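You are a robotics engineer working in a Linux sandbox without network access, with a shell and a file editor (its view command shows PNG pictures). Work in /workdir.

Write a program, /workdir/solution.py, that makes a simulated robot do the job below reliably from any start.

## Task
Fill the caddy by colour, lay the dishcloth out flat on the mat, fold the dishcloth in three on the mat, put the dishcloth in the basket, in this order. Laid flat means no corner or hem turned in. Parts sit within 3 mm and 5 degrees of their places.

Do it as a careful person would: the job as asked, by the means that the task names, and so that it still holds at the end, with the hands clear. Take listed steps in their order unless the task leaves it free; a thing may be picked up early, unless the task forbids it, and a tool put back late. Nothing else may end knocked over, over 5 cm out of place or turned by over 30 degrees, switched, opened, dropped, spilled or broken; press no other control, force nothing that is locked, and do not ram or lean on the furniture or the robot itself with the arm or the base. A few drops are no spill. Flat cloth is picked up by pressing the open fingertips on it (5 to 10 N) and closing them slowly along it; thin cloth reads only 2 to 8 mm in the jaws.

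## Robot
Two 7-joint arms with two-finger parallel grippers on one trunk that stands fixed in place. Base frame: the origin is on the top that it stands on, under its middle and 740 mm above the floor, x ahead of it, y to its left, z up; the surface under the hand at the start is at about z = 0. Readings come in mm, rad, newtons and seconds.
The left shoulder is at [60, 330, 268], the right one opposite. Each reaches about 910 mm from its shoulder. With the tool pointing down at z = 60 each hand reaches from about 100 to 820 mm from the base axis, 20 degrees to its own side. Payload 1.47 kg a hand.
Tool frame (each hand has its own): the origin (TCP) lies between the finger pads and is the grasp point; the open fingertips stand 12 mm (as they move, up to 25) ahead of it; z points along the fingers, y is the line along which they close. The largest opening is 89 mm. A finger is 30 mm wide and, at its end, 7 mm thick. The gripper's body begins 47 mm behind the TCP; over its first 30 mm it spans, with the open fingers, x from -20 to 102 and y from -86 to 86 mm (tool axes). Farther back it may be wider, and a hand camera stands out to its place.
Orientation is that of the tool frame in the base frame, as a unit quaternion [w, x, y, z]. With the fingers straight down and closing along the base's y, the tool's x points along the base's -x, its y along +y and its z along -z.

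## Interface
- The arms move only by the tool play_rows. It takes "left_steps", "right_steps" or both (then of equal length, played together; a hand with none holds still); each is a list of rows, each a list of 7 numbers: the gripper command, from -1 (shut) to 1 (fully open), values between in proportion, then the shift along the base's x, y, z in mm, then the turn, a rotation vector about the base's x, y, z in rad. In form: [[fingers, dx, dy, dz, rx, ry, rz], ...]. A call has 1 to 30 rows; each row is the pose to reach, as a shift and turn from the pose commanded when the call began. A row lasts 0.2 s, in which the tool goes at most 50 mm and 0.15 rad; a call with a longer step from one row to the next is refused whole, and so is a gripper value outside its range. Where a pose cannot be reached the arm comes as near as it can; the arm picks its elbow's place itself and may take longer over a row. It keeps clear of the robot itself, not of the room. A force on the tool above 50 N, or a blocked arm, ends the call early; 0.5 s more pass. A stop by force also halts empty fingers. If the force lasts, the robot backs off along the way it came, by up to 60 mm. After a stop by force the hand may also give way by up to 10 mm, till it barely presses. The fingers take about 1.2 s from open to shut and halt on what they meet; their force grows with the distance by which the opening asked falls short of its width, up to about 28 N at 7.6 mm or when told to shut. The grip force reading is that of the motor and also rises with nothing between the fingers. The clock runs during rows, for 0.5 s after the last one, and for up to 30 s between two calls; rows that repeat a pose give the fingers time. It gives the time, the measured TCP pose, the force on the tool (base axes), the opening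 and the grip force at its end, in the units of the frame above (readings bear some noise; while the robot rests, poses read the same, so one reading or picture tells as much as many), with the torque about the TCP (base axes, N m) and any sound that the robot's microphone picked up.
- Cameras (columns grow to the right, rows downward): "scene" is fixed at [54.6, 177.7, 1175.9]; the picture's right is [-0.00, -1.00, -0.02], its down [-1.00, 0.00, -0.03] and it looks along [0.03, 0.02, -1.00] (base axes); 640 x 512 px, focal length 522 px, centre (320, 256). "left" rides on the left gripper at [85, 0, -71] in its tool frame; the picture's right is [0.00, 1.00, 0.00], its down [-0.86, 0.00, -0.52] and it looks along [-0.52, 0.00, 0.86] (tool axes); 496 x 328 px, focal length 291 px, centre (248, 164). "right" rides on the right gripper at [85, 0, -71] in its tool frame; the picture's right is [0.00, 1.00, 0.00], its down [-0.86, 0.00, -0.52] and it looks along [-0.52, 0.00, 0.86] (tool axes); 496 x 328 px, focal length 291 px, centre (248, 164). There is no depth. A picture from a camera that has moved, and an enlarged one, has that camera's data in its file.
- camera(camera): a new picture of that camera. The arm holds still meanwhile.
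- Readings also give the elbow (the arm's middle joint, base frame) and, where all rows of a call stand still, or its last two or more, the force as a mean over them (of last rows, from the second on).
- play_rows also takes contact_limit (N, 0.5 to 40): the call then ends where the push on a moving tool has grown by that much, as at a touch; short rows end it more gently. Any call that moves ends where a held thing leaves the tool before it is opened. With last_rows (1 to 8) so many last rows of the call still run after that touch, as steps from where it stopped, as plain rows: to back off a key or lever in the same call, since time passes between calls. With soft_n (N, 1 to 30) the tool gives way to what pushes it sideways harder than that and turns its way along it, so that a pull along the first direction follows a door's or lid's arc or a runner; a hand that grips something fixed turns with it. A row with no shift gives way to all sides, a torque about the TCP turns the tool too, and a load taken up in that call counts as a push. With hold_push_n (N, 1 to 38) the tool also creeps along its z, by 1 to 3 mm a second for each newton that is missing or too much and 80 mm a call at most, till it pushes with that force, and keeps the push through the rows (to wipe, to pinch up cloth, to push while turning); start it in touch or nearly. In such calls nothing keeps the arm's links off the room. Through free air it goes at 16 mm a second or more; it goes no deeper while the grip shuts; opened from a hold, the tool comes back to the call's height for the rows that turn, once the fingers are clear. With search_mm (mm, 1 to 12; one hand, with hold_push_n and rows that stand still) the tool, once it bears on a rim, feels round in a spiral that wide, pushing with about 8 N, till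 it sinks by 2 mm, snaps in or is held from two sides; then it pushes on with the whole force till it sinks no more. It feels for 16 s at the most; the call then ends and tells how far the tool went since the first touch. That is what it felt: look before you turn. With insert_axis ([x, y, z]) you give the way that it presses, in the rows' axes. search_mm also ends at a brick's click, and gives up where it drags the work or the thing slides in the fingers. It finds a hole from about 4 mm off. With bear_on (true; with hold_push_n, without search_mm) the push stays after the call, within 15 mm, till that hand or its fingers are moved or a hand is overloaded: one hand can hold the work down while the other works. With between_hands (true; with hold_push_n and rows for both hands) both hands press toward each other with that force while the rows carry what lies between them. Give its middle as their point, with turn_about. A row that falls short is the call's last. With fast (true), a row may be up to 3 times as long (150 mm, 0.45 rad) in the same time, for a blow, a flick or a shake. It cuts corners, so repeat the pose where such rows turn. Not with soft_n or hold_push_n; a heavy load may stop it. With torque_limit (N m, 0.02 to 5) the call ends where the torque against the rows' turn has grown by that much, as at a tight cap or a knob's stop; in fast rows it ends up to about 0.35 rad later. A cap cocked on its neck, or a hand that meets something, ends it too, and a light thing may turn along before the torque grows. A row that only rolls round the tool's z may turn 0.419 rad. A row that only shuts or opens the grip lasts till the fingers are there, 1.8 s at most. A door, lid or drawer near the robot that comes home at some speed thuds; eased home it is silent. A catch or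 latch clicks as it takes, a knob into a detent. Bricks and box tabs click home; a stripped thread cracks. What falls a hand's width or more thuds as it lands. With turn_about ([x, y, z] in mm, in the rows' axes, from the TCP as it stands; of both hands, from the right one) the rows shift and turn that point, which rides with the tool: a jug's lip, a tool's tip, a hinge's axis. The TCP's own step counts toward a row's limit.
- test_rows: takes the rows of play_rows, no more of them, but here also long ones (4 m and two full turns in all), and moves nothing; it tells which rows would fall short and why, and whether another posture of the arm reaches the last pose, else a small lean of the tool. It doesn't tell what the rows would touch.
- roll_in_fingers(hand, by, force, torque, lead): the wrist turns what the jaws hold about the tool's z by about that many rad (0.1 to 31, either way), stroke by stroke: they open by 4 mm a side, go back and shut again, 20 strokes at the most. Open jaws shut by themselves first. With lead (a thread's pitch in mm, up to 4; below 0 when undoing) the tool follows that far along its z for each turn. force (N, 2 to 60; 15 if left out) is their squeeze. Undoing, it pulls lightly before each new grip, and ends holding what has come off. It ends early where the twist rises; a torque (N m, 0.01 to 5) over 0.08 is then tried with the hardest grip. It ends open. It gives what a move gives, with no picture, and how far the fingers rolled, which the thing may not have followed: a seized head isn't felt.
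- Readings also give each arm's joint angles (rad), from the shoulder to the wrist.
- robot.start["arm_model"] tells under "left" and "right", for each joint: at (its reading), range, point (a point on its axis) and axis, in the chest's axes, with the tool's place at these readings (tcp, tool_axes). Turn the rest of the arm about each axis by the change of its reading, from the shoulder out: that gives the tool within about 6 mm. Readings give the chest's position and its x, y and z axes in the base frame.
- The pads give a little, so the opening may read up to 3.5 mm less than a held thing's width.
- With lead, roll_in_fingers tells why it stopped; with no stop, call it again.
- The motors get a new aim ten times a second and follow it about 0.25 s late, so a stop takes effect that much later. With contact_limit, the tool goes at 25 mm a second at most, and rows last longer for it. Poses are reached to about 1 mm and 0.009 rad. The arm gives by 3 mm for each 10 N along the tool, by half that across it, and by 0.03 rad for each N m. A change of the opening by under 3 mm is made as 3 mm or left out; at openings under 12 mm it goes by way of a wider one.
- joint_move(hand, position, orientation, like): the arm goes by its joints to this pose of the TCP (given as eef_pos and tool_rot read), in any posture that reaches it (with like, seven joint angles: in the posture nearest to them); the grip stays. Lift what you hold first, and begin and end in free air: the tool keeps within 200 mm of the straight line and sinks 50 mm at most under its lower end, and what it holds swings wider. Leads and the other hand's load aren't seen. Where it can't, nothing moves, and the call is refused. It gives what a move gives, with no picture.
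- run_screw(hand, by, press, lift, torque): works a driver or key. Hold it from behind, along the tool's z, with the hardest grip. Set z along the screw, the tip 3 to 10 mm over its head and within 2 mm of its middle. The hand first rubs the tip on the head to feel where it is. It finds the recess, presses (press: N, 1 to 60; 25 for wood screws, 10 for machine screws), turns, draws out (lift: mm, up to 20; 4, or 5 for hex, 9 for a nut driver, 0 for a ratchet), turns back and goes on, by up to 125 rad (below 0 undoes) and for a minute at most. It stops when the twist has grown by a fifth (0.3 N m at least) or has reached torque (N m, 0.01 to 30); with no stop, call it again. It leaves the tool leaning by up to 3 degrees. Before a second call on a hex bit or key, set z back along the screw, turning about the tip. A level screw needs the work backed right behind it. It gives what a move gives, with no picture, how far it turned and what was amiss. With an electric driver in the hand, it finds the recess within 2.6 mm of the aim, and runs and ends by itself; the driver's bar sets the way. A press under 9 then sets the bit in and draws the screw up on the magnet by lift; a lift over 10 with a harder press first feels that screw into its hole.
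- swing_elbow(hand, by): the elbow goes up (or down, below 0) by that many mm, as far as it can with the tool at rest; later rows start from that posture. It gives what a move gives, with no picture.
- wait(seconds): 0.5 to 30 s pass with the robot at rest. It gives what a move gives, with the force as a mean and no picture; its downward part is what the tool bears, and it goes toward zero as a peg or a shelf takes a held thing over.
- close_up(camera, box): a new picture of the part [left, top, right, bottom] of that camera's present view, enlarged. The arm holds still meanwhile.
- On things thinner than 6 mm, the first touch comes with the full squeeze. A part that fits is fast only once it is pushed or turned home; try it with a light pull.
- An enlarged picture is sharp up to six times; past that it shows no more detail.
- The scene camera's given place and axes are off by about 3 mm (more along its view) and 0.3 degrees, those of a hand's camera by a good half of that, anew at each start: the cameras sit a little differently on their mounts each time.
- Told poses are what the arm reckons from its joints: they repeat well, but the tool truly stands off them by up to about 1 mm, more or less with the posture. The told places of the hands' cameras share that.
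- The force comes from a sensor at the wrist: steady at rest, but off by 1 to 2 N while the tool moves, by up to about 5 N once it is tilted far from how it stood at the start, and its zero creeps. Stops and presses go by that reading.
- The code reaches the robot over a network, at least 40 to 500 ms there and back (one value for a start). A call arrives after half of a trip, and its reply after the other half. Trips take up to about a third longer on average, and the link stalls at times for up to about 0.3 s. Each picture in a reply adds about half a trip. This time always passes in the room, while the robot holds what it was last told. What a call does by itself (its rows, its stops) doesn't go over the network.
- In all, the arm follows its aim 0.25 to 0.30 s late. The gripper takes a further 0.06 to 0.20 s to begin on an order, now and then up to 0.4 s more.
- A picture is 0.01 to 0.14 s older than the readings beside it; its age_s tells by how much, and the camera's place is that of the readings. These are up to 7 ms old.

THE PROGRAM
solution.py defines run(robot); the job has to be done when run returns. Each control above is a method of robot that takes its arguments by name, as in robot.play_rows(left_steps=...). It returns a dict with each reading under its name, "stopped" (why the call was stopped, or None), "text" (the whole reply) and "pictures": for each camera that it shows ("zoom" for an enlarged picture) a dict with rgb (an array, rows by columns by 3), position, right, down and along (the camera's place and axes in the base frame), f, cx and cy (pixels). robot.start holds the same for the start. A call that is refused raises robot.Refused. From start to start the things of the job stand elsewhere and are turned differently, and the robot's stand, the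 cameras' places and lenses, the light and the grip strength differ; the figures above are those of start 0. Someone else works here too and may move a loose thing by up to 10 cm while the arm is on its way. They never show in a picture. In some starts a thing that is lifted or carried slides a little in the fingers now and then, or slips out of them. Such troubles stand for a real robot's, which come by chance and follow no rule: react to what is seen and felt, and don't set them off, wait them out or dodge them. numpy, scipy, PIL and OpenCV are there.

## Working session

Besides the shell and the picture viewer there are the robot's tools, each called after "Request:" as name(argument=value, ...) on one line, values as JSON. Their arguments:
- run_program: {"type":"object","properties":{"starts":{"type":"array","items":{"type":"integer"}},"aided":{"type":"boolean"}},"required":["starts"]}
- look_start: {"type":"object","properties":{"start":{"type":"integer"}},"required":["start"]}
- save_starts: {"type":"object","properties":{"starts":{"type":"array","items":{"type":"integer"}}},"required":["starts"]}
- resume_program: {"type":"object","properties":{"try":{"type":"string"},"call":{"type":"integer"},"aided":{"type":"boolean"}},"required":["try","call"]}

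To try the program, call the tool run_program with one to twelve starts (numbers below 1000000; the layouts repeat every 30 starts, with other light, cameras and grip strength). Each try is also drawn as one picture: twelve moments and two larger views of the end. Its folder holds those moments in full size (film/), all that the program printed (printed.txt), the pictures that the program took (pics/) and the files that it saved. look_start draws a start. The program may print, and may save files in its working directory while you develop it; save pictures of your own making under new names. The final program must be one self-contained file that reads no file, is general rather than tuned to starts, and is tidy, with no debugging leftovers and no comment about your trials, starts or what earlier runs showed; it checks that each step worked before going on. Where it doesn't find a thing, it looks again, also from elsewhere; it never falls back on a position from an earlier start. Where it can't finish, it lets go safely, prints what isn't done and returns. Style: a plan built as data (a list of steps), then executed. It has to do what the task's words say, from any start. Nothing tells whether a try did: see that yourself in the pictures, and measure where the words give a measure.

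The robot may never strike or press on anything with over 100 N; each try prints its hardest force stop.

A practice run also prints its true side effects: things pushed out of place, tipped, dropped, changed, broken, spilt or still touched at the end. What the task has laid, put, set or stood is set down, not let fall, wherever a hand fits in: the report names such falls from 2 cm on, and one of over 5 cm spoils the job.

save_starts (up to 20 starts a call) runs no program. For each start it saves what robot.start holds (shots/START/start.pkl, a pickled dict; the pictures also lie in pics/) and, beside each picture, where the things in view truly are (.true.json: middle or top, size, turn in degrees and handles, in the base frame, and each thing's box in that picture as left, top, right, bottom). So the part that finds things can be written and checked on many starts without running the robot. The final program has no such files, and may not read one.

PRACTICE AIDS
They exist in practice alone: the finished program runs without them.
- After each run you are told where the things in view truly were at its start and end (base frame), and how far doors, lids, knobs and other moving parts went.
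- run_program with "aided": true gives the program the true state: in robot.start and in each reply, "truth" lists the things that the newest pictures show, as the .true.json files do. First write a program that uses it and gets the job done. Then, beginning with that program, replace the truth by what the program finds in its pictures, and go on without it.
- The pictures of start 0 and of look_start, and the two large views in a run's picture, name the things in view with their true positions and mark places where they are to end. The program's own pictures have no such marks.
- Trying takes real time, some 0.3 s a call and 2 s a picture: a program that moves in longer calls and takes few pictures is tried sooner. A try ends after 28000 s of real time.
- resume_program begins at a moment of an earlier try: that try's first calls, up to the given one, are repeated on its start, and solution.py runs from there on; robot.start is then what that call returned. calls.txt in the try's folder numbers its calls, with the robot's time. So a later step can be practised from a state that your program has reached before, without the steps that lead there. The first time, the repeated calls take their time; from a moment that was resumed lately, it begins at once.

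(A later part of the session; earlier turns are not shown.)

```bash
cd /workdir; cat src/a_motion.py; cat src/d_cloth.py
```

```text
import itertools
import math

import cv2
import numpy as np
from scipy import ndimage as ndi
from scipy.sparse.csgraph import shortest_path
from scipy.spatial.transform import Rotation

HANDS = ('left', 'right')
ARM_BASE = {'left': np.array([60.0, 330.0]), 'right': np.array([60.0, -330.0])}
SHOULDER_Z = 268
TIP = 25                      # fingertips ahead of the TCP
WRIST = 272                   # wrist centre behind the fingertips
WRIST_OFFSET = 76
OPEN = 89
POINTING_DOWN = Rotation.from_quat([0, 1, 0, 0])


# ---------------------------------------------------------------- geometry

def unit(degrees):
    return np.array([math.cos(math.radians(degrees)), math.sin(math.radians(degrees))])


def heading(v):
    return math.degrees(math.atan2(v[1], v[0]))


def length(v):
    return float(np.linalg.norm(v))


def left_of(v):
    return np.array([-v[1], v[0]])


def pose(xy, z, yaw, lean=(0, 0)):
    """Where the fingertips are, in mm, and how the hand is turned, in degrees.

    At yaw 0 the jaws close along y and the camera is on the side of -x. The fingers point
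    toward the lean.
    """
    return np.array([xy[0], xy[1], z, yaw, lean[0], lean[1]], float)


def lean_rotation(lean):
    return Rotation.from_rotvec(np.radians([lean[1], -lean[0], 0]))


def tool_frame(p):
    turn = lean_rotation(p[4:]) * Rotation.from_euler('z', p[3], degrees=True) * POINTING_DOWN
    return p[:3] - turn.apply([0, 0, TIP]), turn


def view_pose(xy, height, yaw):
    """The pose in which the hand's camera looks straight down on xy."""
    return pose(np.asarray(xy) + 23 * unit(yaw), height - 126, yaw, -31 * unit(yaw))


def within_reach(hand, p):
    """The pose, leaned as far as it takes to reach it with the elbow clear of the wall behind."""
    out = p[:2] - ARM_BASE[hand]
    radius = length(out)
    out = out / radius
    extra = np.array(sorted(np.arange(-45, 60, 0.5), key=abs))
    inward, across = np.radians(extra - p[4:] @ out), math.radians(p[4:] @ left_of(out))
    wrist_out = np.hypot(radius + WRIST * np.sin(inward), WRIST * math.sin(across)) - WRIST_OFFSET * np.cos(inward)
    wrist_up = p[2] + WRIST * np.cos(np.hypot(inward, across)) + WRIST_OFFSET * np.sin(inward) - SHOULDER_Z
    fits = (wrist_out >= np.interp(wrist_up, [20, 150], [175, 245])) & (np.hypot(wrist_out, wrist_up) < 610)
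    return np.r_[p[:4], p[4:] - extra[np.argmax(fits)] * out]


def rows_between(first, second, mm, degrees=7.5):
    """How many rows of at most so many mm and degrees lead from some poses to others."""
    way = second - first
    return math.ceil(max(np.linalg.norm(way[:, :3], axis=1).max() / mm, np.linalg.norm(way[:, 3:], axis=1).max() / degrees))


def way_round(start, goal, obstacles, clearance):
    """The corners of the shortest way to a goal that keeps clear of some points, or None."""
    obstacles = np.array(obstacles)
    corners = [point + 1.15 * clearance * unit(angle) for point in obstacles for angle in range(0, 360, 45)]
    low = np.minimum(start, goal) - [10, 5]
    points = np.array([start, goal] + [point for point in corners if (point > low).all()])
    needed = np.minimum(clearance, np.linalg.norm(points[:2, None] - obstacles, axis=2).min(0) - 1)
    shares = np.linspace(0, 1, 60)[:, None, None]
    costs = [[length(b - a) + 20 if (np.linalg.norm(a + shares * (b - a) - obstacles, axis=2) > needed).all() else 0
              for b in points] for a in points]
    before = shortest_path(np.array(costs), indices=1, return_predecessors=True)[1]
    way = [0]
    while before[way[-1]] >= 0:
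        way.append(before[way[-1]])
    return list(points[way[1:]]) or None


def yaw_margin(hand, xy, yaw):
    """Degrees that the last wrist joint has left at this yaw."""
    return 170 - abs(yaw - heading(np.asarray(xy) - ARM_BASE[hand]) + 180)


def best_yaw(hand, stations, present, period=180):
    """The offset, in whole periods, that suits a series of (place, yaw) best."""
    def cost(offset):
        margin = min(yaw_margin(hand, xy, yaw + offset) for xy, yaw in stations)
        camera = min(length(xy - 95 * unit(yaw + offset) - base) for xy, yaw in stations for base in ARM_BASE.values())
        return 20 * max(0, 15 - margin) + 20 * max(0, 150 - camera) + abs(stations[0][1] + offset - present)
    return min(range(-720, 540, period), key=cost)


# ---------------------------------------------------------------- motion

class Arms:
    """Both arms, moved by fingertip poses."""

    def __init__(self, robot):
        self.robot = robot
        self.readings = dict(robot.start)
        self.opening = {hand: OPEN for hand in HANDS}
        self.yaw = {hand: 0.0 for hand in HANDS}

    def note(self, reply):
        self.readings.update(reply)
        return reply

    def frame(self, hand):
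        w, x, y, z = self.readings[hand + '_tool_rot']
        return np.array(self.readings[hand + '_eef_pos'], float), Rotation.from_quat([x, y, z, w])

    def pose(self, hand):
        tcp, turn = self.frame(hand)
        along = turn.apply([0, 0, 1.0])
        sideways = length(along[:2])
        lean = along[:2] / max(sideways, 1e-9) * math.degrees(math.atan2(sideways, -along[2]))
        yaw = heading((lean_rotation(lean).inv() * turn).apply([-1.0, 0, 0]))
        return np.r_[tcp + TIP * along, yaw + 360 * round((self.yaw[hand] - yaw) / 360), lean]

    def gap(self, hand):
        return self.readings[hand + '_finger_gap']

    def force(self, hand):
        return np.array(self.readings[hand + '_contact_force'], float)

    def raised(self, hand, by):
        return self.pose(hand) + [0, 0, by, 0, 0, 0]

    def poses(self, hands):
        return np.array([self.pose(hand) for hand in hands])

    def rows(self, ways, step):
        """Poses, one per row and hand, that lead the hands together through their waypoints."""
        here = self.poses(ways)
        rows = [here]
        for there in np.array(list(ways.values())).transpose(1, 0, 2):
            fine = [np.array([within_reach(hand, p) for hand, p in zip(ways, sample)])
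                    for sample in np.linspace(here, there, max(rows_between(here, there, 4, 1), 1) + 1)[1:]]
            for sample, following in zip(fine, fine[1:] + [None]):
                if following is None or rows_between(rows[-1], following, step) > 1:
                    rows += list(np.linspace(rows[-1], sample, max(rows_between(rows[-1], sample, step), 1) + 1)[1:])
            here = there
        return rows[1:]

    def move(self, ways, step=44, opening=None, rest=0, **options):
        """Takes each hand through its list of poses. Returns why it stopped early, or None."""
        rows = self.rows(ways, step)
        rows += rows[-1:] * rest
        if opening is not None:
            self.opening.update(dict.fromkeys(ways, opening))
        while rows:
            here = self.poses(ways)
            lead = list(np.linspace(here, rows[0], rows_between(here, rows[0], 47, 8) + 1)[1:-1])[:20]
            batch, rows = lead + rows[:30 - len(lead)], rows[30 - len(lead):]
            steps = {}
            for i, hand in enumerate(ways):
                tcp, turn = self.frame(hand)
                steps[hand + '_steps'] = [
                    [2 * self.opening[hand] / OPEN - 1, *(p - tcp).tolist(), *(r * turn.inv()).as_rotvec().tolist()]
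                    for p, r in (tool_frame(row[i]) for row in batch)]
                self.yaw[hand] = batch[len(batch) // 2][i][3]
            stopped = self.note(self.robot.play_rows(**steps, **options))['stopped']
            self.yaw.update({hand: self.pose(hand)[3] for hand in ways})
            if stopped:
                return stopped
        return None

    def go(self, hand, *poses, **options):
        return self.move({hand: poses}, **options)

    def jaws(self, hands, openings, **options):
        """Takes the jaws through these openings, one a row, with the hands at rest."""
        rows = [[2 * float(opening) / OPEN - 1, 0, 0, 0, 0, 0, 0] for opening in openings]
        self.opening.update(dict.fromkeys(hands, float(openings[-1])))
        return self.note(self.robot.play_rows(**{hand + '_steps': rows for hand in hands}, **options))['stopped']

    def picture(self, hand, box=None):
        if box is None:
            return self.note(self.robot.camera(camera=hand))['pictures'][hand]
        return self.note(self.robot.close_up(camera=hand, box=box))['pictures']['zoom']



# ---------------------------------------------------------------- the dishcloth

BASKET_VIEWS = [(230, 590), (300, 540), (200, 650)]
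MAT_VIEWS = [(320, 180), (330, 260), (330, 100)]
LEFT_ASIDE = pose((380, 560), 220, -140)
PINCH_FORCE = 7
LAYER = 1.1


def layers_held(arms, hand):
    """A pinch takes each layer double."""
    return round(arms.gap(hand) / (2 * LAYER)) if arms.opening[hand] == 0 else 0


def pinch(arms, poses, opening):
    """Presses the open fingertips on the cloth at these poses, closes them along it and lifts it a little."""
    hands = list(poses)
    arms.move({hand: [p + [0, 0, 55, 0, 0, 0]] for hand, p in poses.items()}, opening=opening)
    arms.move({hand: [p + [0, 0, 8, 0, 0, 0]] for hand, p in poses.items()}, contact_limit=4)
    arms.jaws(hands, [opening] * 4, hold_push_n=PINCH_FORCE)
    arms.jaws(hands, np.linspace(opening, 0, 8)[1:], hold_push_n=PINCH_FORCE)
    arms.move({hand: [arms.raised(hand, 12)] for hand in hands}, rest=3)
    arms.move({hand: [arms.raised(hand, 6)] for hand in hands})


def let_go(arms, hands, opening=30):
    arms.jaws(hands, [opening / 2, opening])
    arms.move({hand: [arms.raised(hand, 110)] for hand in hands})


def survey_basket(job):
    """The basket's middle and long axis, and a plan of its floor."""
    for xy in BASKET_VIEWS:
        picture = job.survey('left', xy, 0, 520)
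        found = find_basket(Plan(picture, job.cast['left'], (230, 590), (330, 260), BASKET_RIM))
        if found:
            return *found, Plan(picture, job.cast['left'], found[0] - [0, 100], (260, 300), BASKET_FLOOR + 5)
    raise Setback('the basket is not in sight')


def survey_mat(job, view=0):
    job.arms.go('left', LEFT_ASIDE)
    picture = job.survey('right', MAT_VIEWS[view], -90)
    return Plan(picture, job.cast['right'], (300, 180), (280, 380), MAT_TOP + 2)


def hem_direction(plan, mask, corner, roughly):
    near = shrunk(mask, 4) & (np.linalg.norm(plan.xy - corner, axis=2) < 75)
    return roughly + (math.degrees(np.angle(weave_direction(plan, near))) / 4 - roughly + 45) % 90 - 45


def pinch_corner(job, hand, corner, direction, turn, floor=MAT_TOP, outside=8):
    """Pinches a hem, which runs anticlockwise in this direction, at its start (right hand) or end (left hand)."""
    arms = job.arms
    side = 1 if hand == 'right' else -1
    depth = 38
    for _ in range(4):
        inward = unit(direction + 90 - 45 * side)
        arms.go(hand, pose(corner + 25 * inward, 150, direction + turn), opening=depth + outside)
        plan = job.close_look(hand, corner, 150, floor + 2)
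        mask = cloth_mask(plan)
        if not mask.any():
            break
        expected, corner = corner, plan.xy[mask][np.argmin(plan.xy[mask] @ inward)]
        direction = hem_direction(plan, mask, corner, direction)
        log('corner', expected, corner, direction) #DEV
        if length(corner - expected) > 50:
            continue
        inward = unit(direction + 90)
        hem = edge_point(plan, mask, corner + 13 * side * unit(direction), inward)
        pinch(arms, {hand: pose(hem + (depth - outside) / 2 * inward, floor + 3, direction + turn)}, depth + outside)
        if layers_held(arms, hand):
            return
        say('missed', hand) #DEV
        let_go(arms, [hand])
        depth += 5
    raise Setback('a corner of the cloth could not be pinched')


def take_out(job, high=70):
    """Draws the cloth out of the basket by a corner and along the mat."""
    arms = job.arms
    middle, axis, plan = survey_basket(job)
    cloth = plan.xy[cloth_mask(plan)]
    corner = cloth[np.argmax(cloth @ (axis - left_of(axis)))]
    pinch_corner(job, 'left', corner, heading(axis), 0, BASKET_FLOOR, 4)
    start, goal = arms.pose('left'), job.mat[0] + [105, 0]
    way = (goal - start[:2]) / length(goal - start[:2])
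    arms.go('left', pose(start[:2], 85, start[3]), pose(start[:2] + 300 * way, high, -40), pose(goal - 60 * way, 45, -80),
            pose(goal, 8, -80), step=35)
    let_go(arms, ['left'])


def far_hem(plan, mask):
    """The right and the left corner of the hem that faces away from the robot."""
    corners = [point for point, angle in hull_corners(plan, mask) if angle < 135]
    return max(zip(corners, corners[1:] + corners[:1]), key=lambda pair: pair[1][1] - pair[0][1])


def grip_far_hem(job, plan):
    arms = job.arms
    right, left = far_hem(plan, cloth_mask(plan))
    pinch_corner(job, 'right', right, heading(left - right), -180)
    if length(left - ARM_BASE['left']) < 290:
        goal = np.array([job.mat[1][0] + 80, job.mat[0][1]])
        arms.go('right', arms.raised('right', 40), pose(goal, 60, heading(left - goal) - 180), step=25)
        right, left = goal, goal + (left - goal) * min(1, (length(left - right) + 40) / length(left - goal))
    pinch_corner(job, 'left', left, heading(left - right), -360)


def spread(job):
    """Hangs the cloth by the corners of a hem beyond the table's edge and draws it back on to the mat."""
    arms = job.arms
    edge, middle = job.mat[1][0], job.mat[:, 1].mean() - 10

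    def carry(*stations):
        ways = {hand: [pose((edge + x, middle + side * span / 2), z, yaw) for x, z in stations]
                for hand, side, yaw in (('left', 1, -270), ('right', -1, -90))}
        arms.move(ways, step=30)

    span = length(arms.pose('left')[:2] - arms.pose('right')[:2]) - 10
    arms.move({hand: [arms.raised(hand, 60)] for hand in HANDS}, step=30)
    carry((-20, 330))
    arms.go('right', arms.pose('right') - [0, 520 - span, 0, 0, 0, 0], step=5, contact_limit=2)
    span = arms.pose('left')[1] - arms.pose('right')[1] - 8
    log('span', span) #DEV
    carry((70, 320), (70, 150), (0, 60), (-140, 45), (-273, 24))
    let_go(arms, HANDS, 60)


def is_flat(plan):
    mask = cloth_mask(plan)
    if mask.sum() < 0.93 * CLOTH_LENGTH * CLOTH_WIDTH:
        return False
    widths, lengths = extents(plan, mask)
    return widths.min() > 0.93 * CLOTH_WIDTH and lengths.min() > 0.94 * CLOTH_LENGTH


def fold(job, plan, opening=50, height=60, short=10):
    """Pinches a ridge two thirds along the cloth and lays it on the right end; the last third trails on top."""
    arms, mask = job.arms, cloth_mask(plan)
    near_right, far_right, far_left, near_left = rectangle(plan, mask)
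    along = unit(heading(near_left + far_left - near_right - far_right))
    out, yaw = -left_of(along), heading(along) - 270
    right, left = (np.mean([edge_point(plan, mask, p, inward) for p in np.linspace(near, far, 5)[1:-1]], axis=0)
                   for near, far, inward in ((near_right, far_right, along), (near_left, far_left, -along)))
    reach = (left - right) @ along * 2 / 3
    grips = {hand: edge_point(plan, mask, right + reach * along + CLOTH_WIDTH / 2 * side * out, -side * out) - 20 * side * out
             for hand, side in (('left', 1), ('right', -1))}
    arms.go('right', pose(grips['right'] - 120 * along, 200, yaw), opening=opening)
    arms.move({hand: [pose(grip, 130, yaw)] for hand, grip in grips.items()}, opening=opening)
    for wider in (0, 6, 12):
        empty = {hand: pose(grip, MAT_TOP + 3, yaw) for hand, grip in grips.items() if not layers_held(arms, hand)}
        if empty:
            pinch(arms, empty, opening + wider)
            say('ridge', opening + wider, arms.gap('left'), arms.gap('right')) #DEV
    way = reach - opening / 2 - short
    if all(layers_held(arms, hand) for hand in HANDS):
        arms.move({hand: [pose(grip - by * along, z, yaw) for by, z in ((60, height), (way - 60, height), (way, 14))]
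                   for hand, grip in grips.items()}, step=15)
    let_go(arms, HANDS)
    arms.go('right', pose(grips['right'] - 400 * along + 100 * out, 250, -150))


def put_in_basket(job, plan, depth=38, outside=8, tilt=4):
    """Takes all layers at the near end of the folded cloth, lets it hang, and lays it down along the basket."""
    arms, mask = job.arms, cloth_mask(plan)
    near_right, far_right, far_left, near_left = rectangle(plan, mask)
    out = unit(heading(far_right + far_left - near_right - near_left))
    end, yaw = (near_right + near_left) / 2, heading(out) - 270
    arms.go('right', pose((400, -300), 350, -90))
    middle, axis, _ = survey_basket(job)
    arms.go('left', pose((400, 300), 250, -180))
    for _ in range(3):
        arms.go('left', pose(end + 25 * out, 150, yaw), opening=depth + outside)
        plan = job.close_look('left', end, 150, MAT_TOP + 4)
        end = edge_point(plan, cloth_mask(plan), end, out)
        pinch(arms, {'left': pose(end + (depth - outside) / 2 * out, MAT_TOP + 6, yaw, tilt * out)}, depth + outside)
        say('packet', (depth, outside, tilt), arms.gap('left')) #DEV
        if layers_held(arms, 'left') >= 3:
            break
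        let_go(arms, ['left'])
        depth += 6
    else:
        raise Setback('the folded cloth could not be pinched through')
    arms.picture('left')
    arms.go('left', pose(end + 50 * out, 120, yaw), pose(end + 200 * out, 340, yaw), step=25)
    arms.picture('left'); show('hang') #DEV
    yaw = heading(axis) - 270
    arms.go('left', pose((380, 400), 370, yaw), pose(middle - 130 * axis, 370, yaw), step=25)
    arms.picture('left')
    arms.go('left', *(pose(middle + x * axis, z, yaw) for x, z in ((-130, 270), (-100, 235), (90, 60), (125, 25))), step=15)
    let_go(arms, ['left'])
```

```bash
cd /workdir; cat src/b_vision.py; cat dev/dbg.py dev/x3.py
```

```text
# ---------------------------------------------------------------- seeing

# Colours are (log red/green, log green/blue), with each camera's cast taken out by the mat's green.
MAT_GREEN = np.array([-0.42, 0.26])
CADDY_WOOD = np.array([0.23, 0.47])
WICKER = np.array([0.22, 0.46])

FINGER_DEPTH = 100            # from a hand's camera to its fingers
TABLE_EDGE = 493
MAT_TOP = 3
CLOTH_LENGTH, CLOTH_WIDTH = 420, 300
TIN_RADIUS, TIN_HEIGHT = 20, 72
CADDY_SIZE, CADDY_TOP = (300, 88), 28
HOLE_RADIUS, HOLE_PITCH, HOLE_ROW, LABEL_ROW = 21, 58, -12, 28
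BASKET_SIZE, BASKET_RIM, BASKET_FLOOR = (370, 210), 42, 8


def blurred(image, sigma):
    return cv2.GaussianBlur(np.asarray(image, np.float32), (0, 0), sigma)


def disc(radius):
    return cv2.getStructuringElement(cv2.MORPH_ELLIPSE, (2 * radius + 1,) * 2)


def grown(mask, radius):
    return cv2.dilate(mask.astype(np.uint8), disc(radius)) > 0


def shrunk(mask, radius):
    return cv2.erode(mask.astype(np.uint8), disc(radius)) > 0


def largest_part(mask, weight=None):
    labels, count = ndi.label(mask)
    if not count:
        return mask
    return labels == 1 + np.argmax(ndi.sum(mask if weight is None else weight, labels, range(1, count + 1)))


def colours(picture):
    """Log brightness and the two colour ratios of each pixel."""
    logs = np.log(blurred(picture['rgb'], 0.7) + 4)
    return np.dstack([logs.mean(2), logs[..., 0] - logs[..., 1], logs[..., 1] - logs[..., 2]])


def colour_cast(picture):
    """The camera's cast, from a picture that shows a good part of the mat."""
    ratios = colours(picture)[..., 1:]
    green = ratios[..., 0] < np.percentile(ratios[..., 0], 3) + 0.12
    return np.median(ratios[green], axis=0) - MAT_GREEN


def project(picture, points):
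    rays = np.asarray(points, float) - picture['position']
    scale = picture['f'] / np.maximum(rays @ picture['along'], 1e-6)
    return np.stack([picture['cx'] + scale * (rays @ picture['right']),
                     picture['cy'] + scale * (rays @ picture['down'])], -1)


def own_fingers(picture):
    """The near-black shapes that reach into a hand camera's picture from its lower edge."""
    brightness = blurred(picture['rgb'], 1.5).max(2)
    redness = colours(picture)[..., 1]
    low = (np.arange(len(brightness))[:, None] - picture['cy']) / picture['f'] > 0.08
    dark = (brightness < 0.36 * np.percentile(brightness, 90)) & low & (redness > -0.2) & (redness < 0.5)
    labels = ndi.label(grown(shrunk(dark, 3), 3))[0]
    return grown(np.isin(labels, labels[-1][labels[-1] > 0]), 4)


def anchored(picture, tcp):
    """A hand camera's picture with its place shifted sideways so that the fingers stand evenly about the TCP."""
    low = slice(int(picture['cy'] + 0.14 * picture['f']), None)
    brightness = np.log(blurred(picture['rgb'], 0.8).max(2) + 10)
    edges = (abs(cv2.Sobel(brightness, -1, 1, 0)) * own_fingers(picture))[low]
    shifts = np.arange(-24, 25)
    match = np.array([(edges * np.roll(edges[:, ::-1], shift, 1)).sum() for shift in shifts])
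    weights = np.maximum(match - 0.85 * match.max(), 1e-9)
    middle = (shifts @ weights / weights.sum() + edges.shape[1]) / 2 - picture['cx']
    position, right = np.array(picture['position']), np.array(picture['right'])
    return dict(picture, position=position + right * ((tcp - position) @ right - FINGER_DEPTH * middle / picture['f']))


def has_slid(before, after):
    """Whether the thing between the fingers has shifted; one of two bands of it may be hidden."""
    x, y, f = int(before['cx']), int(before['cy']), before['f']
    def detail(picture, top, bottom, margin):
        grey = np.log(blurred(picture['rgb'], 1).mean(2) + 15)
        return (grey - blurred(grey, 6))[y + int(top * f) - margin:y + int(bottom * f) + margin,
                                         x - int(0.09 * f) - margin:x + int(0.09 * f) + margin]
    match = max((cv2.matchTemplate(detail(after, *band, 12), detail(before, *band, 0), cv2.TM_CCOEFF_NORMED)
                 for band in ((0.03, 0.2), (0.17, 0.45))), key=np.max)
    return match.max() < 0.5 or length(np.subtract(np.unravel_index(match.argmax(), match.shape), 12)) > 4


class Plan:
    """A picture redrawn as a plan of the level z, a cell a millimetre; rows run along x."""

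    def __init__(self, picture, cast, middle, half_size, z):
        self.origin = np.round(np.asarray(middle, float) - half_size)
        self.xy = self.origin + np.indices(2 * np.broadcast_to(half_size, 2) + 1).transpose(1, 2, 0)
        pixels = project(picture, np.dstack([self.xy, np.full(self.xy.shape[:2], z)])).astype(np.float32) - 0.5
        redraw = lambda image: cv2.remap(image.astype(np.float32), pixels, None, cv2.INTER_LINEAR)
        self.seen = redraw(~own_fingers(picture)) > 0.99
        self.colour = redraw(colours(picture) - np.r_[0, cast])

    def at(self, image, points):
        cells = np.moveaxis(np.asarray(points, float) - self.origin, -1, 0)
        if image.ndim == 3:
            return np.stack([ndi.map_coordinates(layer, cells, order=1) for layer in np.moveaxis(image, 2, 0)], -1)
        return ndi.map_coordinates(image.astype(np.float32), cells, order=1)

    def likeness(self, ratios, tolerance):
        return np.exp(-((self.colour[..., 1:] - ratios) ** 2).sum(2) / tolerance ** 2) * self.seen


def fit_shape(plan, likeness, shape, reach, angles):
    """Where a shape (weights over its own coordinates) fits best: middle, long axis and fit from 0 to 1."""
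    coarse = blurred(likeness, 1)[::2, ::2]
    cells = np.indices((reach + 1,) * 2).transpose(1, 2, 0) * 2.0 - reach
    def fit(angle):
        weights = shape(cells @ unit(angle), cells @ unit(angle + 90)).astype(np.float32)
        scores = cv2.filter2D(coarse, -1, weights / weights[weights > 0].sum(), borderType=cv2.BORDER_CONSTANT)
        return float(scores.max()), angle, np.unravel_index(scores.argmax(), scores.shape)
    rough = max(map(fit, angles))[1]
    score, angle, cell = max(map(fit, rough + np.arange(-3, 3.1, 0.5)))
    return plan.origin + 2 * np.array(cell), unit(angle), score


def circle(radius):
    """An outline, as 36 points and their outward directions."""
    outward = np.array([unit(angle) for angle in range(0, 360, 10)])
    return radius * outward, outward


def oblong(angle):
    """The outline of a tin that lies on its side."""
    axes = np.array([unit(angle), unit(angle + 90)])
    sides = [((u, side * TIN_RADIUS), (0, side)) for side in (-1, 1) for u in np.linspace(-30, 30, 12)]
    ends = [((side * TIN_HEIGHT / 2, v), (side, 0)) for side in (-1, 1) for v in np.linspace(-14, 14, 6)]
    return tuple(np.array(part) @ axes for part in zip(*sides, *ends))


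def contrasts(plan, middles, outline):
    """The contrasts across an outline that is laid round each of these middles, the weakest first."""
    points, outward = outline
    inner, outer = (plan.at(plan.colour, middles[:, None] + points + side * outward) for side in (-2, 2))
    return np.sort(np.linalg.norm(inner - outer, axis=2), axis=1)


def centre_outline(plan, near, outline, within):
    """The middle, within so many mm of a point, round which an outline is clearest."""
    for reach, pitch in ((within, 1.0), (1.5, 0.25)):
        steps = np.arange(-reach, reach + pitch / 2, pitch)
        middles = near + np.array(list(itertools.product(steps, steps)))
        near = middles[np.argmax(contrasts(plan, middles, outline)[:, 4:26].mean(1))]
    return near


def find_slots(plan):
    """The caddy's holes, each as its middle and the place and colour of its label; plan at the caddy's top."""
    def shape(along, across):
        board = (abs(along) < CADDY_SIZE[0] / 2) & (abs(across) < CADDY_SIZE[1] / 2)
        around = (abs(along) < CADDY_SIZE[0] / 2 + 10) & (abs(across) < CADDY_SIZE[1] / 2 + 10) & ~board
        from_hole = abs((along + HOLE_PITCH / 2) % HOLE_PITCH - HOLE_PITCH / 2)
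        hole = np.hypot(from_hole, across - HOLE_ROW) < HOLE_RADIUS
        label = board & (from_hole < 23) & (abs(across - LABEL_ROW) < 13)
        return 1.0 * (board & ~hole & ~label) - around - label
    middle, axis, fit = fit_shape(plan, plan.likeness(CADDY_WOOD, 0.16), shape, 176, range(0, 360, 5))
    if fit < 0.25:
        return []
    slots = []
    for i in range(-2, 3):
        column = middle + i * HOLE_PITCH * axis
        margins = [[column + u * axis + (LABEL_ROW + side * v) * left_of(axis) for u in range(-14, 15, 2)]
                   for side in (-1, 1) for v in range(6, 13)]
        colour = max(np.median(plan.at(plan.colour, margins), axis=1), key=lambda c: length(c[1:] - CADDY_WOOD))
        slots.append((column + HOLE_ROW * left_of(axis), column + LABEL_ROW * left_of(axis), colour))
    return slots


def tin_likeness(plan, label_colour):
    """How much each cell has the colour of a label, in sun or shade, where a tin can be."""
    hue = label_colour[1:] * (length(label_colour[1:]) > 0.25)
    palest = np.clip(0.7 - 0.8 * (plan.colour[..., 0] - label_colour[0]), 0.55, 0.9)
    strength = np.clip(plan.colour[..., 1:] @ hue / (hue @ hue + 1e-6), palest, 2)
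    like = plan.likeness(strength[..., None] * hue, 0.16 + 0.15 * strength * length(hue))
    free = np.min([np.linalg.norm(plan.xy - base, axis=2) for base in (*ARM_BASE.values(), (0, 0))], axis=0) > 65
    return like * free * (plan.xy[..., 0] < TABLE_EDGE + 15)


def disc_mean(image, radius):
    weights = disc(radius).astype(np.float32)
    return cv2.filter2D(image.astype(np.float32), -1, weights / weights.sum())


def find_tin(plan, label_colour):
    """The middle of the lid that has this label's colour, or None; plan at the lids' level."""
    brightness = plan.colour[..., 0]
    like = tin_likeness(plan, label_colour) * np.exp(-((brightness - label_colour[0] - 0.12) / 0.75) ** 4)
    fit = disc_mean(like, 14) * np.exp(-disc_mean((brightness - blurred(brightness, 3)) ** 2, 14) / 0.08 ** 2)
    candidates = ((fit > 0.4) & shrunk(plan.seen, TIN_RADIUS))[::2, ::2]
    middles, fit = plan.xy[::2, ::2][candidates], fit[::2, ::2][candidates]
    scores = fit * np.minimum(contrasts(plan, middles, circle(TIN_RADIUS))[:, 4:13].mean(1), 0.3)
    find_tin.s=(scores.max(initial=0),len(scores) and scores[np.linalg.norm(middles-middles[np.argmax(scores)],axis=1)>25].max(initial=0)) #DEV
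    if scores.max(initial=0) < 0.155:
        return None
    return centre_outline(plan, middles[np.argmax(scores)], circle(TIN_RADIUS), 3)


def find_fallen_tin(plan, label_colour, label):
    """The middle of a tin that lies on its side and the way to its lid, or None; plan at its axis."""
    like = tin_likeness(plan, label_colour) * (plan.colour[..., 0] < label_colour[0] + 0.7)
    fit = disc_mean(like, 17)
    candidates = ((fit > 0.3) & shrunk(plan.seen, TIN_RADIUS) & (np.linalg.norm(plan.xy - label, axis=2) > 25))[::3, ::3]
    middles, fit = plan.xy[::3, ::3][candidates], fit[::3, ::3][candidates]
    angles = np.arange(0, 180, 10)
    scores = np.array([fit * contrasts(plan, middles, oblong(angle))[:, 5:18].mean(1) for angle in angles])
    find_fallen_tin.s=(scores.max(initial=0),) #DEV
    if scores.max(initial=0) < 0.1:
        return None
    turn, place = np.unravel_index(scores.argmax(), scores.shape)
    fits = [(centre_outline(plan, middles[place], oblong(angle), 4), angle) for angle in angles[turn] + np.arange(-6, 7, 3)]
    middle, angle = max(fits, key=lambda f: contrasts(plan, f[0][None], oblong(f[1]))[0, 4:26].mean())
    ends = plan.at(disc_mean(like, 5), [[middle + side * 29 * unit(angle) + v * unit(angle + 90) for v in (-8, 0, 8)]
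                                        for side in (1, -1)]).mean(1)
    return middle, unit(angle + 180 * np.argmax(ends))


def find_basket(plan):
    """The basket's middle and long axis (pointing away from the robot), or None; plan at its rim."""
    def shape(along, across):
        outside = np.maximum(abs(along) - BASKET_SIZE[0] / 2, abs(across) - BASKET_SIZE[1] / 2)
        return 1.0 * ((outside > -14) & (outside < 0)) - ((outside > 0) & (outside < 12))
    middle, axis, fit = fit_shape(plan, plan.likeness(WICKER, 0.25), shape, 232, range(-90, 90, 4))
    return (middle, axis) if fit > 0.2 else None


def find_mat(plan):
    """The mat's lowest and highest x and y, or None."""
    green = largest_part(grown(shrunk(plan.likeness(MAT_GREEN, 0.2) > 0.5, 2), 2) | cloth_mask(plan))
    green &= plan.colour[..., 1] < -0.25
    if green.sum() < 20000:
        return None
    return np.percentile(plan.xy[green], [0.1, 99.9], axis=0)


def cloth_mask(plan):
    """The red and white cloth, told from the mat by its redness and from wood by its lack of yellow."""
    red, yellow = plan.colour[..., 1], blurred(plan.colour[..., 2], 1)
    not_green = plan.seen & (red > -0.2)
    like = not_green & (yellow < 0.125 + 0.13 * np.clip(red, 0, 1.2)) & (yellow > -0.12)
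    checks = like & (red > 0.2)
    like |= not_green & grown(like, 2) & grown(red < -0.3, 3)
    like = shrunk(grown(like, 1), 1) & grown(shrunk(checks, 2), 28)
    labels, count = ndi.label(grown(shrunk(like, 1), 1))
    if not count:
        return labels > 0
    sizes = np.minimum(*(ndi.sum(part, labels, range(1, count + 1)) for part in (checks, red < 0.45)))
    return ndi.binary_fill_holes(labels == 1 + np.argmax(sizes)) & (sizes.max() > 300)


def hull_corners(plan, mask):
    """The corners of the cloth's outline, anticlockwise, each with its angle."""
    hull = cv2.convexHull(np.argwhere(mask).astype(np.int32))
    points = cv2.approxPolyDP(hull, 9, True)[:, 0] + plan.origin
    corners = []
    for before, point, after in zip(np.roll(points, 1, 0), points, np.roll(points, -1, 0)):
        corners.append((point, abs((heading(before - point) - heading(after - point) + 180) % 360 - 180)))
    return corners


def weave_direction(plan, region):
    """The direction of the checks in a region, modulo 90 degrees, as a complex number of size up to 1."""
    along_x, along_y = np.gradient(blurred(plan.colour[..., 1], 1.5))
    slope = (along_x + 1j * along_y)[region]
    return (slope ** 4 / np.maximum(abs(slope), 1e-9) ** 2).sum() / max((abs(slope) ** 2).sum(), 1e-9)


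def rectangle(plan, mask):
    """The cloth's corners as a box would have them: near right, far right, far left, near left."""
    points = plan.xy[mask]
    angle = (cv2.minAreaRect(points.astype(np.float32))[2] + 45) % 90 - 45
    return np.array([points[np.argmax(points @ unit(angle + diagonal))] for diagonal in (-135, -45, 45, 135)])


def edge_point(plan, mask, near, inward):
    """Where a line that runs inward through a point first meets the cloth."""
    line = near + np.arange(-25.0, 40)[:, None] * inward
    return line[np.argmax(plan.at(mask, line) > 0.5)]


def extents(plan, mask):
    """The cloth's usual size from near to far and from side to side, and how much of that box it fills."""
    points = plan.xy[mask]
    angle = (cv2.minAreaRect(points.astype(np.float32))[2] + 45) % 90 - 45
    u, v = points @ unit(angle), points @ unit(angle + 90)
    across = lambda a, b: np.array([np.ptp(a[abs(b - level) < 2]) for level in np.linspace(b.min(), b.max(), 15)[1:-1]])
    return across(u, v), across(v, u)

# ======== development hooks
import pickle, time, random
np.set_printoptions(precision=1, suppress=True, linewidth=200)
STARTS={521.9: 0, 514.4: 1, 703.4: 2, 442.9: 3, 481.8: 4, 502.4: 5, 405.6: 6, 466.8: 7, 487.8: 8, 507.9: 9, 397.3: 10, 434.5: 11, 453.2: 12, 489.1: 13, 402.0: 14, 451.6: 15, 538.0: 16, 505.7: 17, 413.3: 18, 617.0: 19, 479.9: 20, 555.4: 21, 445.4: 22, 615.6: 23, 480.9: 24, 600.9: 25, 407.9: 26, 439.7: 27, 487.6: 28, 412.1: 29}
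def which(robot): return STARTS.get(round(robot.start['pictures']['scene']['f'],1))

MODEL={'left': {'at': [-1.0184, -0.4859, 0.53041, 2.16543, 0.2419, 1.40866, 2.56127], 'range': [[-3.05433, 3.05433], [-2.02458, 2.05949], [-3.05433, 3.05433], [-0.05236, 3.15905], [-3.05433, 3.05433], [-1.65806, 3.10669], [-3.05433, 3.05433]], 'point': [[60.0, 330.0, 0.0], [60.0, 330.0, 0.0], [-11.8, 213.5, 259.1], [31.8, 233.7, 280.3], [334.9, 410.0, 299.1], [334.9, 410.0, 299.1], [398.5, 451.6, 202.1]], 'axis': [[0.0, 0.0, -1.0], [-0.8513, 0.5247, 0.0], [0.245, 0.3975, -0.8843], [-0.4996, 0.8334, 0.2362], [-0.8255, -0.5407, 0.1617], [-0.5479, 0.8365, -0.0002], [0.0002, 0.0003, 1.0]], 'slides': [False, False, False, False, False, False, False], 'tcp': [398.5, 451.6, 52.3], 'tool_axes': [[-1.0, 0.0005, 0.0002], [0.0005, 1.0, -0.0003], [-0.0002, -0.0003, -1.0]]}, 'right': {'at': [0.33807, 0.13945, 0.59341, 1.54863, -0.07889, 1.4776, -2.20662], 'range': [[-3.05433, 3.05433], [-2.02458, 2.05949], [-3.05433, 3.05433], [-0.05236, 3.15905], [-3.05433, 3.05433], [-1.65806, 3.10669], [-3.05433, 3.05433]], 'point': [[60.0, -330.0, 0.0], [60.0, -330.0, 0.0], [98.4, -316.5, 290.2], [129.3, -274.5, 284.1], [341.1, 2.0, 329.1], [341.1, 2.0, 329.1], [386.4, 63.0, 232.1]], 'axis': [[0.0, 0.0, 1.0], [-0.3317, 0.9434, 0.0], [0.1311, 0.0461, 0.9903], [-0.7975, 0.5983, 0.0777], [0.5917, 0.8007, -0.0932], [-0.8043, 0.5943, -0.0007], [0.0005, -0.0006, -1.0]], 'slides': [False, False, False, False, False, False, False], 'tcp': [386.4, 62.9, 82.3], 'tool_axes': [[-1.0, 0.0005, -0.0005], [0.0005, 1.0, -0.0006], [0.0005, -0.0006, -1.0]]}}

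def wall_gap(h,q):
    m=MODEL[h]; R=np.eye(3); t=np.zeros(3); pts=[]
    for i in range(4):
        p=np.array(m['point'][i]); a=np.array(m['axis'][i]); pts.append(R@p+t); ax=R@a
        Ri=Rotation.from_rotvec(a*(q[i]-m['at'][i])).as_matrix(); t=R@(p-Ri@p)+t; R=R@Ri
    ax=ax*(1 if h=='left' else -1); rr=48*math.sqrt(max(0,1-ax[0]**2))
    return min(pts[2][0]-34,pts[3][0]-rr,pts[3][0]+120*ax[0]-rr)+193
LOG=open('log.txt','w'); DBG={'k':0,'calls':0,'arms':None,'wall':{}}
def log(*a):
    A=DBG['arms']; print('%3d %5.1f'%(DBG['calls'],A.readings['time'] if A else 0),*a,file=LOG,flush=True)
def say(*a): log(*a); print('%d'%DBG['calls'],*a)
def truth(name):
    for t in (DBG['arms'].readings.get('truth') or []):
        if isinstance(t,dict) and t['name']==name: return t
def show(tag,f=say):
    c=truth('dishcloth')
    if c:
        C=np.array(c['own_corners']); f(tag,C.astype(int).tolist(),np.linalg.norm(C-np.roll(C,-1,0),axis=1).round().astype(int),'open',c['lies_open'],'top',c['top_z'])
_init,_note,_move,_picture,_jaws=Arms.__init__,Arms.note,Arms.move,Arms.picture,Arms.jaws
def init(s,robot):
    _init(s,robot); DBG['arms']=s
    if s.readings['time']>1:
        for h in HANDS:
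            q=s.readings[h+'_joint angles']; az=heading(np.array(s.readings[h+'_eef_pos'][:2])-ARM_BASE[h])
            s.yaw[h]=az-180; s.yaw[h]=s.pose(h)[3]; s.opening[h]=0 if s.gap(h)<11 else s.gap(h)
def note(s,r):
    _note(s,r); DBG['calls']+=1
    for h in HANDS:
        w=round(wall_gap(h,s.readings[h+'_joint angles']))
        if w<25 and DBG['wall'].get(h)!=w: say('WALL',h,w,s.pose(h))
        DBG['wall'][h]=w
    if r.get('stopped'): (log if 'as much as was asked' in r['stopped'] or 'left the tool' in r['stopped'] else say)('STOP',r['stopped'][:110])
    t=r.get('text','')
    for line in t.split('\n'):
        if 'sound' in line or 'heard' in line: log('SOUND',line[:150])
    return r
def move(s,ways,**k):
    r=_move(s,ways,**k)
    for h in ways:
        log('move',h,s.pose(h),'F',s.force(h),'gap',s.gap(h))
        if not r and length(s.pose(h)[:3]-ways[h][-1][:3])>8: say('SHORT',h,ways[h][-1],s.pose(h))
    return r
def jaws(s,hands,o,**k):
    r=_jaws(s,hands,o,**k)
    for h in hands: log('jaws',h,s.pose(h),'F',s.force(h),'gap',s.gap(h),k or '')
    return r
def picture(s,hand,box=None):
    import sys
    p=_picture(s,hand,box); f=sys._getframe(1)
    while f.f_code.co_name in ('plan','shoot','close_look','survey'): f=f.f_back
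    name='%03d_%s_%s'%(DBG['calls'],f.f_code.co_name,hand[0]); DBG['name']=name
    pickle.dump((p,s.readings.get('truth')),open(name+'.pkl','wb')); cv2.imwrite(name+'.png',p['rgb'][...,::-1]); show('pic '+name,log)
    return p
Arms.__init__,Arms.note,Arms.move,Arms.picture,Arms.jaws=init,note,move,picture,jaws
def guarded(f):
    def run(robot):
        try: f(robot)
        except Exception as e:
            import traceback; tb=traceback.extract_tb(e.__traceback__); log(traceback.format_exc()); print('EXC',repr(e)[:200],[(t.name,t.lineno) for t in tb[-3:]])
    return run
def dims(plan):
    m=cloth_mask(plan); a,b=extents(plan,m); return [int(q) for q in (a.min(),np.median(a),a.max(),b.min(),np.median(b),b.max())],round(m.sum()/126000,2)
@guarded
def run(robot):
    job=Job(robot); job.mat=np.array([[93,-66],[466,426.]]); v=which(robot); arms=job.arms
    arms.go('right',RIGHT_ASIDE)
    take_out(job,[70,200][v%2])
    plan=survey_mat(job); show('out')
    for k in range(3):
        grip_far_hem(job,plan); spread(job)
        plan=survey_mat(job); say('laid',dims(plan))
        if is_flat(plan): break
    else: return
    fold(job,plan,[46,56][v//2%2])
    plan=survey_mat(job); show('folded'); say(dims(plan))
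    put_in_basket(job,plan,*[(38,8,4),(38,8,0),(56,-8,0)][v%3])
    plan=survey_basket(job)[2]; say(dims(plan))
```

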